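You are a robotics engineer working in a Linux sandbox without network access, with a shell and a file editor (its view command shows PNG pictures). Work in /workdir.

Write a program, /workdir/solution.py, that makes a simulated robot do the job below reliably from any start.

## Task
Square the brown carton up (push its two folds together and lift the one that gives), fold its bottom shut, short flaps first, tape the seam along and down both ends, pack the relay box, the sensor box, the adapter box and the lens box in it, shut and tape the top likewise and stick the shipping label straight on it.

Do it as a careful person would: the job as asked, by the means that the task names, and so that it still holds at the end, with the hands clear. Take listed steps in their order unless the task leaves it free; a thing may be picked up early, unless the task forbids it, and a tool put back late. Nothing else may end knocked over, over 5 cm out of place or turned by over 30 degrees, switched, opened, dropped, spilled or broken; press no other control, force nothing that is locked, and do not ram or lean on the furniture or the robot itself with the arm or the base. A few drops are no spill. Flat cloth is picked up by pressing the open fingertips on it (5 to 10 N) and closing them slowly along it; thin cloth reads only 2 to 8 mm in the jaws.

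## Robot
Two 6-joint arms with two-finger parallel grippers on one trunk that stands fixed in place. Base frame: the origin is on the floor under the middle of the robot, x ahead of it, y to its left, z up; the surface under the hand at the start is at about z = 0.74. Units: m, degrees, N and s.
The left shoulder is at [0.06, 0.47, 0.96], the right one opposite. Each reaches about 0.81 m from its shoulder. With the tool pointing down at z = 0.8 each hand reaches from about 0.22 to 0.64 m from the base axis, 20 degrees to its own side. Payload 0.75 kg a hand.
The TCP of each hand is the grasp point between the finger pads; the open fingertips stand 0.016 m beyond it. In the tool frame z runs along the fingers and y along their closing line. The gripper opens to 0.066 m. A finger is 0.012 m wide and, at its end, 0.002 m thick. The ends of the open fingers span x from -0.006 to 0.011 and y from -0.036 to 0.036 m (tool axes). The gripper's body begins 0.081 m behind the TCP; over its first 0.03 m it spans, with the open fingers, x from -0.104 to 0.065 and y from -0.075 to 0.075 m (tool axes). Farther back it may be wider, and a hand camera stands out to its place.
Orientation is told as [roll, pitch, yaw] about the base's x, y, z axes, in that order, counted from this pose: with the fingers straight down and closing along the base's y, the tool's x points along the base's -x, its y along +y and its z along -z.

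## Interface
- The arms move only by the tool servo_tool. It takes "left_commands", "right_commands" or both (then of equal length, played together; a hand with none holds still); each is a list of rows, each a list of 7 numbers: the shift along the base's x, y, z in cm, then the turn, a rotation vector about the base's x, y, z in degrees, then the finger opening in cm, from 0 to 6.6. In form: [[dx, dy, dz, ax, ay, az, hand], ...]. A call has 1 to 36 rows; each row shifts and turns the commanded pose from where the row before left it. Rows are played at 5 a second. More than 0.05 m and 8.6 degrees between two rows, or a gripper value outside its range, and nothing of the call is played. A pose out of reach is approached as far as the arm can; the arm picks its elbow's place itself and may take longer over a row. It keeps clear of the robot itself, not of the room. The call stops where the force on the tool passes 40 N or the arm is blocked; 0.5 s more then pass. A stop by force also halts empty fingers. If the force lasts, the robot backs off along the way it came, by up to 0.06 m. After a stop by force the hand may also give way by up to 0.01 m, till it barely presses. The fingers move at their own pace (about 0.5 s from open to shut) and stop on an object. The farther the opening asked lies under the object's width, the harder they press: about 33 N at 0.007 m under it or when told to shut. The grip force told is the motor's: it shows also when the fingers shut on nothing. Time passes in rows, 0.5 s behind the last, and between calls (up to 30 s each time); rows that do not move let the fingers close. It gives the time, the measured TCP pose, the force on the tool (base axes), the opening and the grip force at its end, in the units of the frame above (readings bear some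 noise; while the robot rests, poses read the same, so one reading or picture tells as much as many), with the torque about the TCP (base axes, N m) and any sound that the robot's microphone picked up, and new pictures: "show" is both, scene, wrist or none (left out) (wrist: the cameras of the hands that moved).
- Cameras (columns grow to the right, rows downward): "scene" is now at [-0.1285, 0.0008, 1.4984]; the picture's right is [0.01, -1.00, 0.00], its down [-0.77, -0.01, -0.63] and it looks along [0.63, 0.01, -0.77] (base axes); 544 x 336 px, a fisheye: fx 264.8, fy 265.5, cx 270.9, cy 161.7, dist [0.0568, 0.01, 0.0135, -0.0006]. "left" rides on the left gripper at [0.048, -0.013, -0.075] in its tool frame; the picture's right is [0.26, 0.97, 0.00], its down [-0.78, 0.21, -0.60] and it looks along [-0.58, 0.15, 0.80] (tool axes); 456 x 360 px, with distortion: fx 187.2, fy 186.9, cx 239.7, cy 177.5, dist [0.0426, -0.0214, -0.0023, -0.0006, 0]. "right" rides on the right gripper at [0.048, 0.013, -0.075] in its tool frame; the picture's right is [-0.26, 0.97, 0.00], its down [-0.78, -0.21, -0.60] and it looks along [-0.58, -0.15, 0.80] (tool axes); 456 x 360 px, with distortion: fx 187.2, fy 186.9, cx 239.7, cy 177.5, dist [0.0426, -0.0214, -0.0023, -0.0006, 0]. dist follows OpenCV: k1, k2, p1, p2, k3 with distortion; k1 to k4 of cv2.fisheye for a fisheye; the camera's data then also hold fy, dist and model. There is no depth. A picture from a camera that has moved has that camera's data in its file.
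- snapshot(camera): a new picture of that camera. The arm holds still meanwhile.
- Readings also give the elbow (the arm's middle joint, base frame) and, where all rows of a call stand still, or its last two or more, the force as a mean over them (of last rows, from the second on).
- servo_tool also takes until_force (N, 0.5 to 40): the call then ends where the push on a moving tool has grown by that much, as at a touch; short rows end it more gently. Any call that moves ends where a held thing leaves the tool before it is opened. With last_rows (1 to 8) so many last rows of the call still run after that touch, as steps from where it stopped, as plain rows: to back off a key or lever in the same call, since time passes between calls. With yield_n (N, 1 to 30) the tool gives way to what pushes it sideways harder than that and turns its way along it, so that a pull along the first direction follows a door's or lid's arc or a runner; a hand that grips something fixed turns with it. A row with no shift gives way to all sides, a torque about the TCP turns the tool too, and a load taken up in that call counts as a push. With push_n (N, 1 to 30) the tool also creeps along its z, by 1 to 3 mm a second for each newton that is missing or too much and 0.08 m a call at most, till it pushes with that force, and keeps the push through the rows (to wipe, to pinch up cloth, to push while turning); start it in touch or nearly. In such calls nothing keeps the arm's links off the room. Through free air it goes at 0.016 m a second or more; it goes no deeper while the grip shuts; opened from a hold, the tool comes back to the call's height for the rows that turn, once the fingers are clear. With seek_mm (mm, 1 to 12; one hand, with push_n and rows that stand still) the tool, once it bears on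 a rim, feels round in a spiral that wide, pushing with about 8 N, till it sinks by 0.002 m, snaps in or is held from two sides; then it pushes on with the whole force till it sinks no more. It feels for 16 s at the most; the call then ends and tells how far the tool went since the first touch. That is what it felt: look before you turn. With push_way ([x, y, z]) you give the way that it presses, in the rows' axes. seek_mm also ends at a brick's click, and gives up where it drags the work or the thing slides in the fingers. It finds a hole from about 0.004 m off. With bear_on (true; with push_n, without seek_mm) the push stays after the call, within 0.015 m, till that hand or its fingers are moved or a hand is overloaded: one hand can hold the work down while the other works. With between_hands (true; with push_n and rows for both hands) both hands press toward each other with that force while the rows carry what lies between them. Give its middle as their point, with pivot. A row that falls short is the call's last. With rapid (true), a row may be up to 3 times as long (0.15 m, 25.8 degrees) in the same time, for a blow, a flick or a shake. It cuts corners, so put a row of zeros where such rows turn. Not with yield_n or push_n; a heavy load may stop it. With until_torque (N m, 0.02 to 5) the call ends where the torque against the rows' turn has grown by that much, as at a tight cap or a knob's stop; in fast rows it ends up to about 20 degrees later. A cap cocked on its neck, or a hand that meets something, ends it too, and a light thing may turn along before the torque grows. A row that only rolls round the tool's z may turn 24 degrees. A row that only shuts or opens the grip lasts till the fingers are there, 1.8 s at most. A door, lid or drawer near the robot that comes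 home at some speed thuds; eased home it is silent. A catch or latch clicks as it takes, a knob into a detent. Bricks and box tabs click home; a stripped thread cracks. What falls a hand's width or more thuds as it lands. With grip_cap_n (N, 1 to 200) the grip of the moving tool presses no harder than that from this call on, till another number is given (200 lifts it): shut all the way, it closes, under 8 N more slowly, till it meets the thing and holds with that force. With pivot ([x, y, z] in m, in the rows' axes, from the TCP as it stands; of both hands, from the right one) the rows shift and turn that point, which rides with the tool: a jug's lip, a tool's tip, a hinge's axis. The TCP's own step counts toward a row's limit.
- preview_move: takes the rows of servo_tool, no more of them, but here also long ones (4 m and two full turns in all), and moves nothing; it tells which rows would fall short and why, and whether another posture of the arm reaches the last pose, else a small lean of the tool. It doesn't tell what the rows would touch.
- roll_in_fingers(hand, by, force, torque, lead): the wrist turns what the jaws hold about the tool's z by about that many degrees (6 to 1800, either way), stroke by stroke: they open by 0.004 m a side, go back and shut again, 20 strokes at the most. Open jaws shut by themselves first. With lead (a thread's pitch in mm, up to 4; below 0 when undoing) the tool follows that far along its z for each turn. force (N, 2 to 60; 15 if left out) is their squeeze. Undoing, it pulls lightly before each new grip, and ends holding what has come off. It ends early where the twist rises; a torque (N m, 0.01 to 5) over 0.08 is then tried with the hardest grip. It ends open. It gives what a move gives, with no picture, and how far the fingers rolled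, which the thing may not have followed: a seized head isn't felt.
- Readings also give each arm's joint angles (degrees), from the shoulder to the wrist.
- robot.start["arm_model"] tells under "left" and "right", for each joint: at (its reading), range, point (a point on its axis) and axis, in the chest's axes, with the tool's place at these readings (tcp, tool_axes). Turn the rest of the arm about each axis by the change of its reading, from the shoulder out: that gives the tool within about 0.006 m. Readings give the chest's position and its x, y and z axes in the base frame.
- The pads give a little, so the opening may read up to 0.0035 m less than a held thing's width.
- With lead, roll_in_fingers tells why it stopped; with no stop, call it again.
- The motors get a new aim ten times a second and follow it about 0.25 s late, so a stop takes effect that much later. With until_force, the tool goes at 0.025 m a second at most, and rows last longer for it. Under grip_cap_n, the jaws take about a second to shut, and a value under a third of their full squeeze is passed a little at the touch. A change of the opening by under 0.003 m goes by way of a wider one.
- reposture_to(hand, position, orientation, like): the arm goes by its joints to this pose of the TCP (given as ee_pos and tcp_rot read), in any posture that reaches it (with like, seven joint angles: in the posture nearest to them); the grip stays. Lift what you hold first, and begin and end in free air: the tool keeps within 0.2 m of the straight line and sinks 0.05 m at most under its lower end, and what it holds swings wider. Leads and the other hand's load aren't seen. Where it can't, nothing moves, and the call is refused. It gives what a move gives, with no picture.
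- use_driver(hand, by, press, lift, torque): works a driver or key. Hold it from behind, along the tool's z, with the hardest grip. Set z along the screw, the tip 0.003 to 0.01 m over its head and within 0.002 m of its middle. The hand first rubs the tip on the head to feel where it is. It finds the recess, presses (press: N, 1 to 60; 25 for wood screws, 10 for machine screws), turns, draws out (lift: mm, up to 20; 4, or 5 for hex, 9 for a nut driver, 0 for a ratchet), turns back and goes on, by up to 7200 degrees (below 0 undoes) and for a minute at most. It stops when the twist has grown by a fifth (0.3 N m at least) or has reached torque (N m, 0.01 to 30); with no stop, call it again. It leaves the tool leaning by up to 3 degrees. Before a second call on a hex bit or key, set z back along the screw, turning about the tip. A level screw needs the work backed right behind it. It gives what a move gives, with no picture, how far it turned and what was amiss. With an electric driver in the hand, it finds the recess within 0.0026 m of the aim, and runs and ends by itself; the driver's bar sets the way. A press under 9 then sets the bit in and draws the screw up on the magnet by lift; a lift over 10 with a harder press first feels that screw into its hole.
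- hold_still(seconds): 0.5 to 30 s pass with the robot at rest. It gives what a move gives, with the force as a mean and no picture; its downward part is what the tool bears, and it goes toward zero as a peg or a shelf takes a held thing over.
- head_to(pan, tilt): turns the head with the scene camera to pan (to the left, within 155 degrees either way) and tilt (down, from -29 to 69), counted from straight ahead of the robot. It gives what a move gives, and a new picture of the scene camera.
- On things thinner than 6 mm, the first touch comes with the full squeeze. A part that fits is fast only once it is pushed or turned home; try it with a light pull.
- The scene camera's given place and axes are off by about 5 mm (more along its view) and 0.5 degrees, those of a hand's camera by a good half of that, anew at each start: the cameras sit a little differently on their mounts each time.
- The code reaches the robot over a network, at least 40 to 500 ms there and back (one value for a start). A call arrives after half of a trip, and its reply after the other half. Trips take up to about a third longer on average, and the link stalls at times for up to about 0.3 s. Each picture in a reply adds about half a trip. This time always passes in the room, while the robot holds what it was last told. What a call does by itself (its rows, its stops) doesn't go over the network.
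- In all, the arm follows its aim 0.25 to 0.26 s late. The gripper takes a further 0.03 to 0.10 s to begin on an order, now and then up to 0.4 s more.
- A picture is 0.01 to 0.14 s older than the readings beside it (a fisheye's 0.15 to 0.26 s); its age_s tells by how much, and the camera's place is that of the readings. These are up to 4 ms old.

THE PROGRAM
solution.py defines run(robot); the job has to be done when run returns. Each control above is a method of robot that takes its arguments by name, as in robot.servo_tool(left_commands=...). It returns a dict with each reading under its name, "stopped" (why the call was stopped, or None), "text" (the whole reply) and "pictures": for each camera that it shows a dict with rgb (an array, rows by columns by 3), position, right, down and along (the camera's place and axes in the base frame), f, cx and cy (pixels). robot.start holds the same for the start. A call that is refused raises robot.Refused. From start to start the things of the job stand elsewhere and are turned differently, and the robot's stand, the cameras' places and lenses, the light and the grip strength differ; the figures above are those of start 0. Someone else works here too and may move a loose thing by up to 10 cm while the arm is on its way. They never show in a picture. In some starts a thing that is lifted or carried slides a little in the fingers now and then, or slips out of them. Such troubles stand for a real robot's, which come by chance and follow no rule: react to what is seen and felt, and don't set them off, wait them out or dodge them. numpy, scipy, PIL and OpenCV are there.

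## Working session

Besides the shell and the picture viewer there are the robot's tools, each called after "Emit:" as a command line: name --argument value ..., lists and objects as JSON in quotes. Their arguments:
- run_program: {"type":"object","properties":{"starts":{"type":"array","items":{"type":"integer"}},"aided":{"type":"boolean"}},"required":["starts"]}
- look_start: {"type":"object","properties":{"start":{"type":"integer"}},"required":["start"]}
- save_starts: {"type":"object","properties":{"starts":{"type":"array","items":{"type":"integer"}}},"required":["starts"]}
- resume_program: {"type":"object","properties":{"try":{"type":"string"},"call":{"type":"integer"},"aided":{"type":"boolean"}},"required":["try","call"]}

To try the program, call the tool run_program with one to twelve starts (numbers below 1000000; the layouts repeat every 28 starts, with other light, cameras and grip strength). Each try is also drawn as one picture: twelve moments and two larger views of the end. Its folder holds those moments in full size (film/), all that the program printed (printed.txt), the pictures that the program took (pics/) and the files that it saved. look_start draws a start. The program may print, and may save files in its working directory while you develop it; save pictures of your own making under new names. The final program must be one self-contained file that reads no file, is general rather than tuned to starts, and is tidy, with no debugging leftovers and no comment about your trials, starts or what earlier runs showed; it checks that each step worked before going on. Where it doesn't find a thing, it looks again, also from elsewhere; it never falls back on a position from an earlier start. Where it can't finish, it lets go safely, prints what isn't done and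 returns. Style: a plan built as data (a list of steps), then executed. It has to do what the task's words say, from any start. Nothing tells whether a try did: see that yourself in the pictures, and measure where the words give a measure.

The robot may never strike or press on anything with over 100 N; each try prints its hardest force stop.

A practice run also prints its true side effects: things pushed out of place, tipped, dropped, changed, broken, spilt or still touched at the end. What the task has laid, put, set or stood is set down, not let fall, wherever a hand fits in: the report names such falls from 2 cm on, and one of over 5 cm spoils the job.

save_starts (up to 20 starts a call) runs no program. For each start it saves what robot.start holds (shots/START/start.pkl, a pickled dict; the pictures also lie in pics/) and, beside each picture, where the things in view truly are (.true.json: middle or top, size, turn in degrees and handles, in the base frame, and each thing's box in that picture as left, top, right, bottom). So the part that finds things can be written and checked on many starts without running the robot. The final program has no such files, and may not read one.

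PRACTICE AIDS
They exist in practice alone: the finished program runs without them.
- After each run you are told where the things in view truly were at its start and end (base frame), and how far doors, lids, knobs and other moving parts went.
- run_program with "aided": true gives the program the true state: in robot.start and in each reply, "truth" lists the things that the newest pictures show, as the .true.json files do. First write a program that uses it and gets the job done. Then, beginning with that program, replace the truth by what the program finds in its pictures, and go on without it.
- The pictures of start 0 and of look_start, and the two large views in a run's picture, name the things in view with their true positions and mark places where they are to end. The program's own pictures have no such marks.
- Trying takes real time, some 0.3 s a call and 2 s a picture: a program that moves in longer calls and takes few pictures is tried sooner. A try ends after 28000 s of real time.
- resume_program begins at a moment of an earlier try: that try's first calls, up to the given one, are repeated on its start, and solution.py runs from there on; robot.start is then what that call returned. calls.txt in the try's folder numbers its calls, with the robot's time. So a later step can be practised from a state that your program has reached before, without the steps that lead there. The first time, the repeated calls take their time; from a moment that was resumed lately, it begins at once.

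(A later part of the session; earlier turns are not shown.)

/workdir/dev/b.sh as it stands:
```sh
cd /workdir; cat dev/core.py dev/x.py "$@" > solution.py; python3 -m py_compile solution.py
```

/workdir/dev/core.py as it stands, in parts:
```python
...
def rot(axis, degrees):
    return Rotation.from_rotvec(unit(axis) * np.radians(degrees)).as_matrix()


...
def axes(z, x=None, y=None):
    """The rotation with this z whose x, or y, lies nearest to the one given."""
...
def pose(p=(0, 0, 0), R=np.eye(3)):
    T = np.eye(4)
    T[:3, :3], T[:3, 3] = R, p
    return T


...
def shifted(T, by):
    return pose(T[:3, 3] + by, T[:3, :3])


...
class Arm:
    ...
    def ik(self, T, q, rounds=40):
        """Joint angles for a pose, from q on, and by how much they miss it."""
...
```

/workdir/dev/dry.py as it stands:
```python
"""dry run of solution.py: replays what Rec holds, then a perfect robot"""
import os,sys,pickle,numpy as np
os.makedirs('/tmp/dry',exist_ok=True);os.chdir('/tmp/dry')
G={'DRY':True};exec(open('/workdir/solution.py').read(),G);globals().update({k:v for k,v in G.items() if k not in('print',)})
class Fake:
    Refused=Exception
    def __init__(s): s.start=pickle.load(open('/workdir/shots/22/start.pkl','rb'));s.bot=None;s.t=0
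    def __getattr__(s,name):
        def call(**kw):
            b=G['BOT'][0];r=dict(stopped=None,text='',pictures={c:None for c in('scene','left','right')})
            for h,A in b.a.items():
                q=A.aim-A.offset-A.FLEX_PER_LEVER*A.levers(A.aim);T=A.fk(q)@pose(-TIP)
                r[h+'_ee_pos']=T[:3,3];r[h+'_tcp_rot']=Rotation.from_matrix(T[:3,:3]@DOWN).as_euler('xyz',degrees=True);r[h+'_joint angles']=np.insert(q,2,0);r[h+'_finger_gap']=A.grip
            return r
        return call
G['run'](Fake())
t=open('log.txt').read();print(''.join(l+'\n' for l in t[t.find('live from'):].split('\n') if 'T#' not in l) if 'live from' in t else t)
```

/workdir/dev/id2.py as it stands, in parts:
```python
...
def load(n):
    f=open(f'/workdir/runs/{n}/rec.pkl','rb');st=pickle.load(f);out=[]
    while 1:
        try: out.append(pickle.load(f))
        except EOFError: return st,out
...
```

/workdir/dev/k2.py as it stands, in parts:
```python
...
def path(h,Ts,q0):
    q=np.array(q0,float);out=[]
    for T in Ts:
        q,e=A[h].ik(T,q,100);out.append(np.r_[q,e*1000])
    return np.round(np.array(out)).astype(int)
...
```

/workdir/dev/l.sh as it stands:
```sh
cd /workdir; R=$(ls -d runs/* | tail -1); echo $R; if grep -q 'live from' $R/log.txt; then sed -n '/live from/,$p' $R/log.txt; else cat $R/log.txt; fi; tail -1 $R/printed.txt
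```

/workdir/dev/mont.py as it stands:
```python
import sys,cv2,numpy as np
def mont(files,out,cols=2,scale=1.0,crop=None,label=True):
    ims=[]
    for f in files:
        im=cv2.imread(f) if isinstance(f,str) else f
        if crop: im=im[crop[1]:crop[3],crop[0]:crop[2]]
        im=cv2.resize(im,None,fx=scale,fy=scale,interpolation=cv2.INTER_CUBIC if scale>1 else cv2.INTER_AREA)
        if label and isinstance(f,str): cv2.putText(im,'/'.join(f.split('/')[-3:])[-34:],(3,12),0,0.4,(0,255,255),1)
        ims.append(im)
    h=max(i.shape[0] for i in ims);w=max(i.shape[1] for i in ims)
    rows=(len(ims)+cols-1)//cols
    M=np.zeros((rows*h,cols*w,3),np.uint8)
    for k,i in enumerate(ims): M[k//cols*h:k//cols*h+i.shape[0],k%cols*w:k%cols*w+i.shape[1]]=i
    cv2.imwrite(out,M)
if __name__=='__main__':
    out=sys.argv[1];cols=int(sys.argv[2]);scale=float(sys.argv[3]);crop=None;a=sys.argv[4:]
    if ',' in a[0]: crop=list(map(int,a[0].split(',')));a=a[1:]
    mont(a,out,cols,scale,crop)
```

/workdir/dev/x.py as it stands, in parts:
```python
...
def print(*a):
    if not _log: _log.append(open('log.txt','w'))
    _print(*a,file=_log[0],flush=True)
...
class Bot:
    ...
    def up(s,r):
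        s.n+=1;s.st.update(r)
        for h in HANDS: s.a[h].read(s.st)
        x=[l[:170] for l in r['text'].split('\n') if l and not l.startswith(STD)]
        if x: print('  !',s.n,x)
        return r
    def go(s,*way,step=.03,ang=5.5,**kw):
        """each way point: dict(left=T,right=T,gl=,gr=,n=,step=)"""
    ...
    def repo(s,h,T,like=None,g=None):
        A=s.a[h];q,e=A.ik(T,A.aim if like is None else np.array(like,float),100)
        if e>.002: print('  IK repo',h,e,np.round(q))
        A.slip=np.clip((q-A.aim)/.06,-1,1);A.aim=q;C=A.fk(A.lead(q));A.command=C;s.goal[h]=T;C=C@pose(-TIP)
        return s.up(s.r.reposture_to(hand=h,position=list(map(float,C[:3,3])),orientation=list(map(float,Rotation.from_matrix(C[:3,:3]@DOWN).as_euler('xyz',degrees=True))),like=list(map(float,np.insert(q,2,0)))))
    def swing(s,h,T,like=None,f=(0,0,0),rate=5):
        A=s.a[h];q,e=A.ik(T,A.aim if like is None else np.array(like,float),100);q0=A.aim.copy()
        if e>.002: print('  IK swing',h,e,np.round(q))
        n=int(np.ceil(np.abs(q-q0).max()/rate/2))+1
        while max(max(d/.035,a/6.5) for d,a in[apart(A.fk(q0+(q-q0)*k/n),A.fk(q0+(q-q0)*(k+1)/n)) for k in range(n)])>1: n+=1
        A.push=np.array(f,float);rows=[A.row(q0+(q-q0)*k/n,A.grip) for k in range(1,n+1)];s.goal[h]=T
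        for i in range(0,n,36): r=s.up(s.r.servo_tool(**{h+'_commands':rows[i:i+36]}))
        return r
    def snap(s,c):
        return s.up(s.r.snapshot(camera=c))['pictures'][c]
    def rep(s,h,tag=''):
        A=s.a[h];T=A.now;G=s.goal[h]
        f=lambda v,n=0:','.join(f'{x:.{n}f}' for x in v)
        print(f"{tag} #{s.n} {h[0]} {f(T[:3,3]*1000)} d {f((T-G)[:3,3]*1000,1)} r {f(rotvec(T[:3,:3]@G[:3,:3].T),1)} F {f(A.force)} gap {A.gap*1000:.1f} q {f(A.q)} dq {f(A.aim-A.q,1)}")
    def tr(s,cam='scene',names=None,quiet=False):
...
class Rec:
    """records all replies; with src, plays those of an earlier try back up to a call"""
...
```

View /workdir/view/a.png

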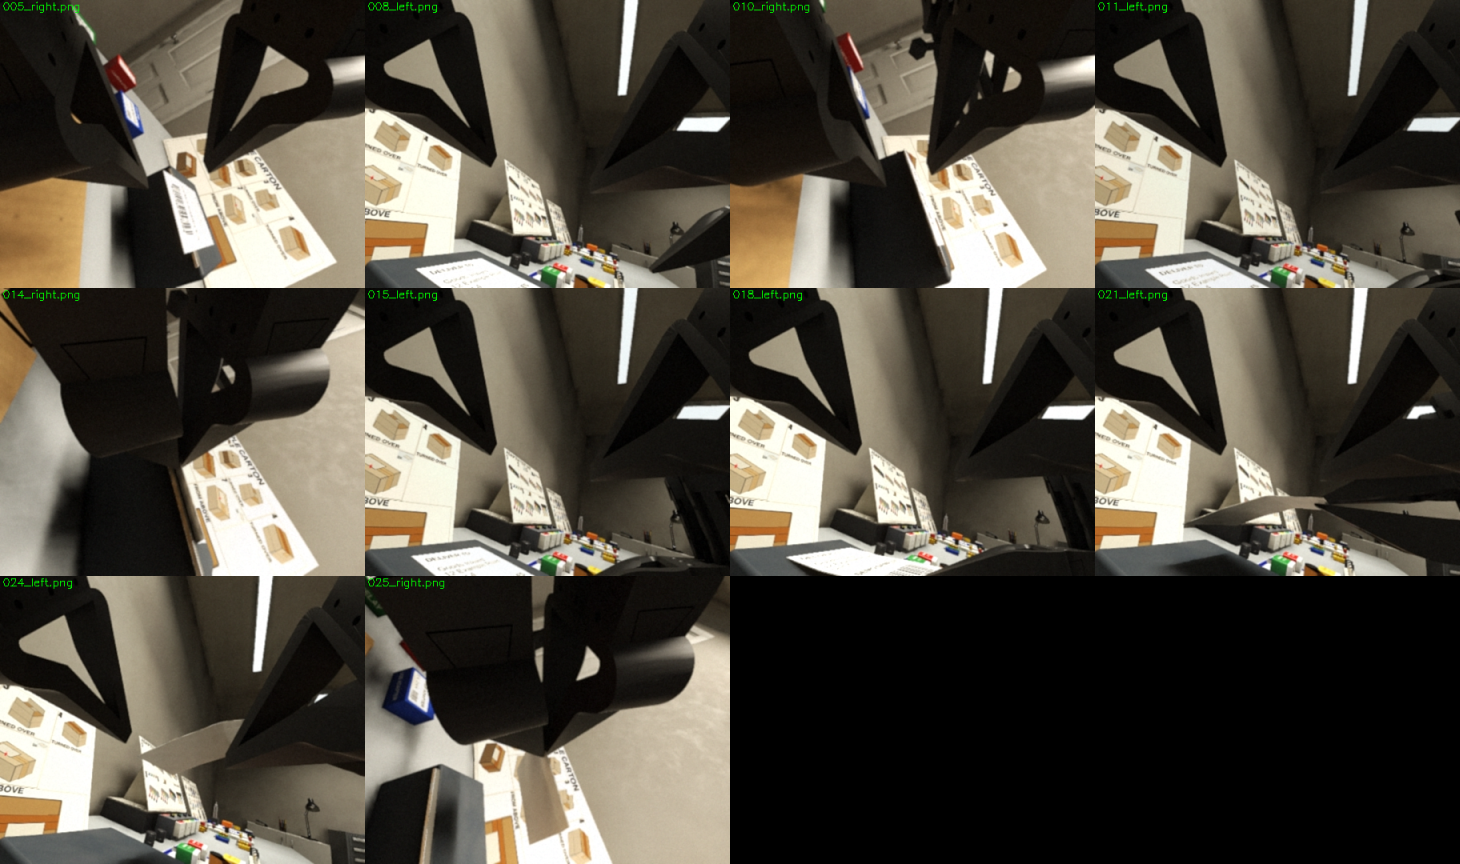

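```bash
cd /workdir; cat > dev/p7.py <<'E'
def label_pose(b):
    t=b.tr(names=['label'])['shipping label'];return pose(t['centre'],rot(Z,t['yaw']+90))
def pinch_pose(Lb,d,pitch,yaw=0,dz=0): return Lb@pose([-.057+d,0,dz],rot(Z,yaw)@rot(Y,pitch)@axes(X,x=-Y))
def take_label(b):
    Lb=label_pose(b)
    b.repo('right',pinch_pose(Lb,-.06,25,0,.09),like=[48,45,89,-113,54,48])
    b.go(dict(right=pinch_pose(Lb,-.02,15),gr=.03),dict(right=pinch_pose(Lb,.012,15,0,-.002),step=.01),dict(gr=0,n=4));b.rep('right');b.tr(names=['label'])
    b.go(dict(right=pinch_pose(Lb,.010,10,0,.02),step=.005),dict(right=pinch_pose(Lb,0,10,0,.1),step=.015));b.rep('right');b.tr(names=['label'])
def stick_label(b,P,p0,p1):
    """P: where the label is to lie, x from the pinched end to the free one"""
    def W(h,pitch,**k): return dict(right=pinch_pose(P,.114-np.sqrt(.102**2-h*h*.9),pitch,0,h),**k)
    def L(x,z,f=0,**k): return dict(left=P@pose([x,0,z],axes([-.45,0,-.9],y=Y)),fl=-Z*f,**k)
    def look(tag): b.tr(names=['shipping']);b.snap('left')
    b.swing('right',shifted(W(.06,p0)['right'],Z*.06),like=[10,20,110,100,60,-170])
    b.repo('left',L(.08,.08)['left'],like=[40,20,110,0,50,-50])
    b.go(W(.075,p0,gl=.04),W(.05,p0,step=.008));look('touch')
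    b.go(W(.03,(p0+p1)/2,step=.005));look('half')
    b.go(W(.006,p1,step=.005));b.rep('right');look('down')
    b.go(L(.04,.02),L(.04,.002,step=.008),L(.04,0,5,n=3));look('far')
    b.go(L(.0,0,5,step=.01));look('middle')
    b.go(dict(right=shifted(b.goal['right'],Z*.004),gr=.008,n=3,fl=-Z*5,left=b.goal['left']));look('open')
    b.go(dict(right=shifted(b.goal['right'],-P[:3,0]*.03+Z*.003),step=.005,fl=-Z*5,left=b.goal['left']));b.rep('right');look('out')
    b.go(dict(right=shifted(b.goal['right'],-P[:3,0]*.05+Z*.05)),L(-.045,0,5,step=.01));look('near')
    b.go(L(-.03,.02),L(.03,.08));look('end')
E
cat > dev/m2.py <<'E'
def run(robot):
    robot=Rec(robot)
    b=Bot(robot);b.up(robot.head_to(pan=0,tilt=50))
    take_label(b)
    stick_label(b,pose([.41,-.09,.753],rot(Z,90)),15,37)
E
sh dev/b.sh dev/p7.py dev/m2.py; python3 dev/dry.py | grep -v T#
cat > dev/h.py <<'E'
import sys,glob,cv2
sys.path.insert(0,'/workdir/dev')
from mont import mont
run=sorted(glob.glob('/workdir/runs/*'))[-1] if len(sys.argv)<5 else sorted(glob.glob(f'/workdir/runs/{sys.argv[4]}*'))[-1]
fs=sorted(f for f in glob.glob(run+'/pics/*.png') if 'scene' not in f and '/000_' not in f)
fs=eval('fs['+sys.argv[3]+']') if len(sys.argv)>3 else fs
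ims=[]
for f in fs:
    im=cv2.imread(f)[::-1,::-1].copy();cv2.putText(im,f.split('/')[-1],(3,12),0,.45,(0,255,0));ims.append(im)
mont(ims,'/workdir/view/a.png',int(sys.argv[1]),float(sys.argv[2]))
E
```

```text
 #4 r 590,-115,813 d -0.0,-0.0,-0.0 r 0.0,0.0,-0.0 F 0,1,0 gap 0.0 q 48,54,83,-113,51,49 dq 0.0,0.0,-0.0,-0.0,0.0,0.0
 #6 r 578,-115,915 d -0.0,-0.0,-0.0 r 0.0,0.0,-0.0 F 0,1,0 gap 0.0 q 49,41,89,-111,53,44 dq 0.0,0.0,-0.0,-0.0,0.0,0.0
  IK swing right 0.21703665435894948 [  23.   32.  114.  101.   65. -174.]
  IK right call 10 way 0 0.2277 [  23.   36.  113.  103.   65. -174.]
  IK right call 13 way 0 0.2477 [  22.   43.  112.  103.   65. -174.]
  IK right call 16 way 0 0.2273 [  23.   41.  112.   97.   55. -174.]
 #16 r 408,-136,758 d -2.0,-0.7,-0.9 r -0.1,46.7,-35.2 F 0,1,0 gap 0.0 q 25,40,111,90,46,-174 dq 0.0,0.0,-0.0,0.0,-0.0,0.0
  IK right call 25 way 0 0.2035 [  25.   40.  111.   90.   46. -174.]
  IK right call 28 way 0 0.203 [  25.   39.  112.   90.   46. -174.]
 #28 r 408,-166,765 d -2.0,-0.7,-0.9 r -0.1,47.7,-36.0 F 0,1,0 gap 8.0 q 21,38,114,88,48,-174 dq 0.0,0.0,-0.0,0.0,-0.0,0.0
  IK right call 31 way 0 0.2026 [  19.   34.  116.   84.   49. -174.]
  IK left call 31 way 1 0.0404 [ 54.  69.  28.  18.  59. 138.]
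  IK left call 34 way 0 0.1388 [ 55.  69.   3.  15.  91. 148.]
```

```bash
cd /workdir; python3 - <<'E'
import pickle,numpy as np
st=pickle.load(open('shots/22/start.pkl','rb'));np.set_printoptions(precision=4,suppress=True)
m=st['arm_model']['right']
for k in m: print(k,np.array(m[k]).tolist() if k!='x' else '')
E
cat >> dev/x.py <<'E'
def seeds(A,T,near=None):
    near=A.aim if near is None else np.array(near,float)
    o=[A.ik(T,np.array([near[0],20,100,a,b,c],float),60) for a,b in((0,60),(90,60),(-90,60)) for c in(-110,0,110)]
    return min(o,key=lambda r:(r[1]>.001,r[1] if r[1]>.001 else np.abs(r[0]-near).sum()))[0]
E
sed -i "s/b.swing('right',shifted(W(.06,p0)\['right'\],Z\*.06),like=.*/U=shifted(W(.06,p0)['right'],Z*.06);b.swing('right',U,like=seeds(b.R,U))/; s/like=\[40,20,110,0,50,-50\]/like=seeds(b.L,L(.08,.08)['left'])/; s/axes(\[-.45,0,-.9\],y=Y)/axes([-.65,0,-.76],x=Z)/" dev/p7.py
sh dev/b.sh dev/p7.py dev/m2.py; python3 dev/dry.py | grep -v T#
```

```text
at [53.62, 25.24, 0.0, 70.59, 0.06, 84.97, 53.52]
range [[-175.0, 175.0], [-104.0, 70.0], [0.0, 0.0], [2.0, 178.0], [-175.0, 175.0], [-105.0, 126.0], [-175.0, 175.0]]
point [[0.06, -0.47, -0.048], [0.06, -0.47, 0.0], [0.06, -0.47, 0.0], [0.1678, -0.3237, 0.246], [0.2858, -0.1635, 0.2257], [0.3448, -0.0834, 0.2155], [0.3439, -0.0845, 0.1108]]
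axis [[0.0, 0.0, 1.0], [-0.8051, 0.5931, 0.0], [0.0, 0.0, 0.0], [-0.8051, 0.5931, 0.0], [0.5901, 0.8009, -0.1015], [-0.805, 0.5932, 0.001], [-0.0091, -0.0107, -0.9999]]
slides [False, False, False, False, False, False, False]
tcp [0.3431, -0.0855, 0.0158]
tool_axes [[-1.0, -0.0008, 0.0083], [-0.0009, 0.9999, -0.0107], [-0.0083, -0.0107, -0.9999]]
 #4 r 590,-115,813 d -0.0,-0.0,-0.0 r 0.0,0.0,-0.0 F 0,1,0 gap 0.0 q 48,54,83,-113,51,49 dq 0.0,0.0,-0.0,-0.0,0.0,0.0
 #6 r 578,-115,915 d -0.0,-0.0,-0.0 r 0.0,0.0,-0.0 F 0,1,0 gap 0.0 q 49,41,89,-111,53,44 dq 0.0,0.0,-0.0,-0.0,0.0,0.0
 #16 r 410,-135,759 d -0.0,-0.0,-0.0 r -0.0,0.0,0.0 F 0,1,0 gap 0.0 q 25,40,111,-89,-46,-53 dq 0.0,0.0,-0.0,0.0,0.0,0.0
 #28 r 410,-165,766 d -0.0,0.0,-0.0 r 0.0,0.0,0.0 F 0,1,0 gap 8.0 q 21,38,114,-92,-48,-54 dq 0.0,0.0,-0.0,0.0,0.0,0.0
```

Emit:
run_program --starts '[22]' --aided true

```text
start 22: the program ran to its end; ended at 34 s after 36 calls; force stops 0; side effects: ship label is still touched; picture: runs/039_start22/film.png
truly, at the start (base frame, m): brown carton middle [0.41, 0.03, 0.742], turned -90.0 degrees; relay box middle [0.47, 0.22, 0.755], turned 3.0 degrees; brown carton inside top [0.365, 0.03, 0.818], turned -90.0 degrees; sensor box middle [0.335, 0.22, 0.756], turned -2.0 degrees; adapter box middle [0.605, 0.08, 0.757], turned -86.0 degrees; lens box middle [0.595, 0.21, 0.762], turned -5.0 degrees; shipping label middle [0.635, -0.115, 0.815], turned -90.0 degrees; brown carton back bottom flap middle [0.321, -0.12, 0.751], turned to 0.0 degrees (shut 90.0, open 0.0); brown carton back wall middle [0.41, -0.12, 0.751], turned to 178.0 degrees (shut 90.0, open 0.0); brown carton front bottom flap middle [0.321, 0.03, 0.742], turned to 0.0 degrees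 (shut 90.0, open 0.0); brown carton left bottom flap middle [0.325, 0.06, 0.748], turned to 0.0 degrees (shut 90.0, open 0.0); brown carton back top flap middle [0.499, -0.12, 0.751], turned to 0.0 degrees (shut 90.0, open 0.0); brown carton left wall middle [0.41, 0.06, 0.748], turned to 2.0 degrees (shut 90.0, open 0.0); brown carton front top flap middle [0.499, 0.03, 0.742], turned to 0.0 degrees (shut 90.0, open 0.0); brown carton left top flap middle [0.495, 0.06, 0.748], turned to 0.0 degrees (shut 90.0, open 0.0); red tape gun middle [0.459, -0.313, 0.769], turned 5.0 degrees
truly, at the end (base frame, m): relay box middle [0.47, 0.22, 0.755], turned 3.0 degrees; brown carton inside top [0.254, 0.0, 0.819], turned -105.0 degrees; sensor box middle [0.335, 0.22, 0.756], turned -2.0 degrees; adapter box middle [0.605, 0.08, 0.757], turned -86.0 degrees; lens box middle [0.595, 0.21, 0.762], turned -5.0 degrees; shipping label middle [0.431, -0.182, 0.782], turned -13.0 degrees; brown carton back top flap middle [0.346, -0.179, 0.751], turned to 0.6 degrees (shut 90.0, open 0.0); brown carton front top flap middle [0.383, -0.034, 0.742], turned to 0.3 degrees (shut 90.0, open 0.0); brown carton left top flap middle [0.387, -0.004, 0.748], turned to 0.1 degrees (shut 90.0, open 0.0); brown carton right top flap middle [0.335, -0.207, 0.744], turned to -0.2 degrees (shut 90.0, open 0.0); red tape gun middle [0.459, -0.313, 0.769], turned 5.0 degrees; brown carton left wall middle [0.305, 0.018, 0.748], turned to 2.0 degrees (shut 90.0, open 0.0); brown carton back wall middle [0.26, -0.157, 0.751], turned to 178.0 degrees (shut 90.0, open 0.0); brown carton left bottom flap middle [0.223, 0.039, 0.748], turned to 0.0 degrees (shut 90.0, open 0.0); brown carton back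 bottom flap middle [0.174, -0.134, 0.751], turned to 0.0 degrees (shut 90.0, open 0.0); label feeder middle [0.661, -0.115, 0.777], turned -90.0 degrees
truly, parts that move: brown carton back bottom flap turns from 90 (shut) to 0 (open) degrees: 0 at the start, 0 to 0 on the way, 0 at the end; brown carton back wall turns from 90 (shut) to 0 (open) degrees: 178 at the start, 178 to 178 on the way, 178 at the end; brown carton front bottom flap turns from 90 (shut) to 0 (open) degrees: 0 at the start, 0 to 0 on the way, 0 at the end; brown carton left bottom flap turns from 90 (shut) to 0 (open) degrees: 0 at the start, 0 to 0 on the way, 0 at the end; brown carton back top flap turns from 90 (shut) to 0 (open) degrees: 0 at the start, -0.4 to 0.7 on the way, 0.6 at the end; brown carton left wall turns from 90 (shut) to 0 (open) degrees: 2 at the start, 2 to 2 on the way, 2 at the end; brown carton front top flap turns from 90 (shut) to 0 (open) degrees: 0 at the start, 0 to 0.3 on the way, 0.3 at the end; brown carton left top flap turns from 90 (shut) to 0 (open) degrees: 0 at the start, 0 to 0.1 on the way, 0.1 at the end
```

```bash
cd /workdir; sh dev/l.sh; python3 dev/h.py 4 .8
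```

```text
runs/039_start22
   T#2 shipping label:[0.635, -0.115, 0.815] y-90 t0
 #4 r 591,-112,817 d 0.5,3.3,3.7 r -0.3,-0.7,0.4 F -12,-7,9 gap 1.3 q 48,54,83,-113,51,49 dq -0.2,-0.0,0.4,0.6,-0.3,0.2
   T#5 label feeder:[0.661, -0.115, 0.777] y-90 t0 shipping label:[0.637, -0.115, 0.817] y-92 t0
 #6 r 578,-116,913 d 0.3,-1.3,-2.0 r 0.0,0.4,-0.0 F 9,11,-8 gap 0.3 q 49,41,90,-111,53,44 dq 0.1,-0.0,-0.2,-0.1,0.3,-0.1
   T#7 label feeder:[0.661, -0.115, 0.777] y-90 t0 shipping label:[0.619, -0.118, 0.895] y-92 t25
   T#11 shipping label:[0.421, -0.081, 0.777] y-6 t29
   T#14 shipping label:[0.424, -0.084, 0.768] y-6 t15
 #16 r 413,-135,760 d 3.1,0.1,1.2 r 0.0,-0.6,-0.1 F -2,-2,-5 gap 0.3 q 25,40,111,-89,-46,-53 dq 0.1,0.1,0.3,-0.1,-0.2,0.3
   T#17 shipping label:[0.431, -0.088, 0.761] y-6 t10
   T#20 shipping label:[0.431, -0.087, 0.761] y-6 t8
   T#23 shipping label:[0.432, -0.087, 0.762] y-6 t9
   T#26 shipping label:[0.43, -0.089, 0.758] y-13 t11
 #28 r 409,-165,764 d -0.8,0.1,-2.4 r -0.4,0.0,-0.0 F 9,6,-10 gap 8.6 q 21,38,114,-92,-48,-54 dq -0.2,-0.2,-0.0,-0.0,-0.4,-0.0
   T#29 shipping label:[0.433, -0.12, 0.76] y-17 t9
   T#32 shipping label:[0.431, -0.182, 0.782] y-13 t42
   T#35 shipping label:[0.431, -0.182, 0.781] y-13 t42
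```

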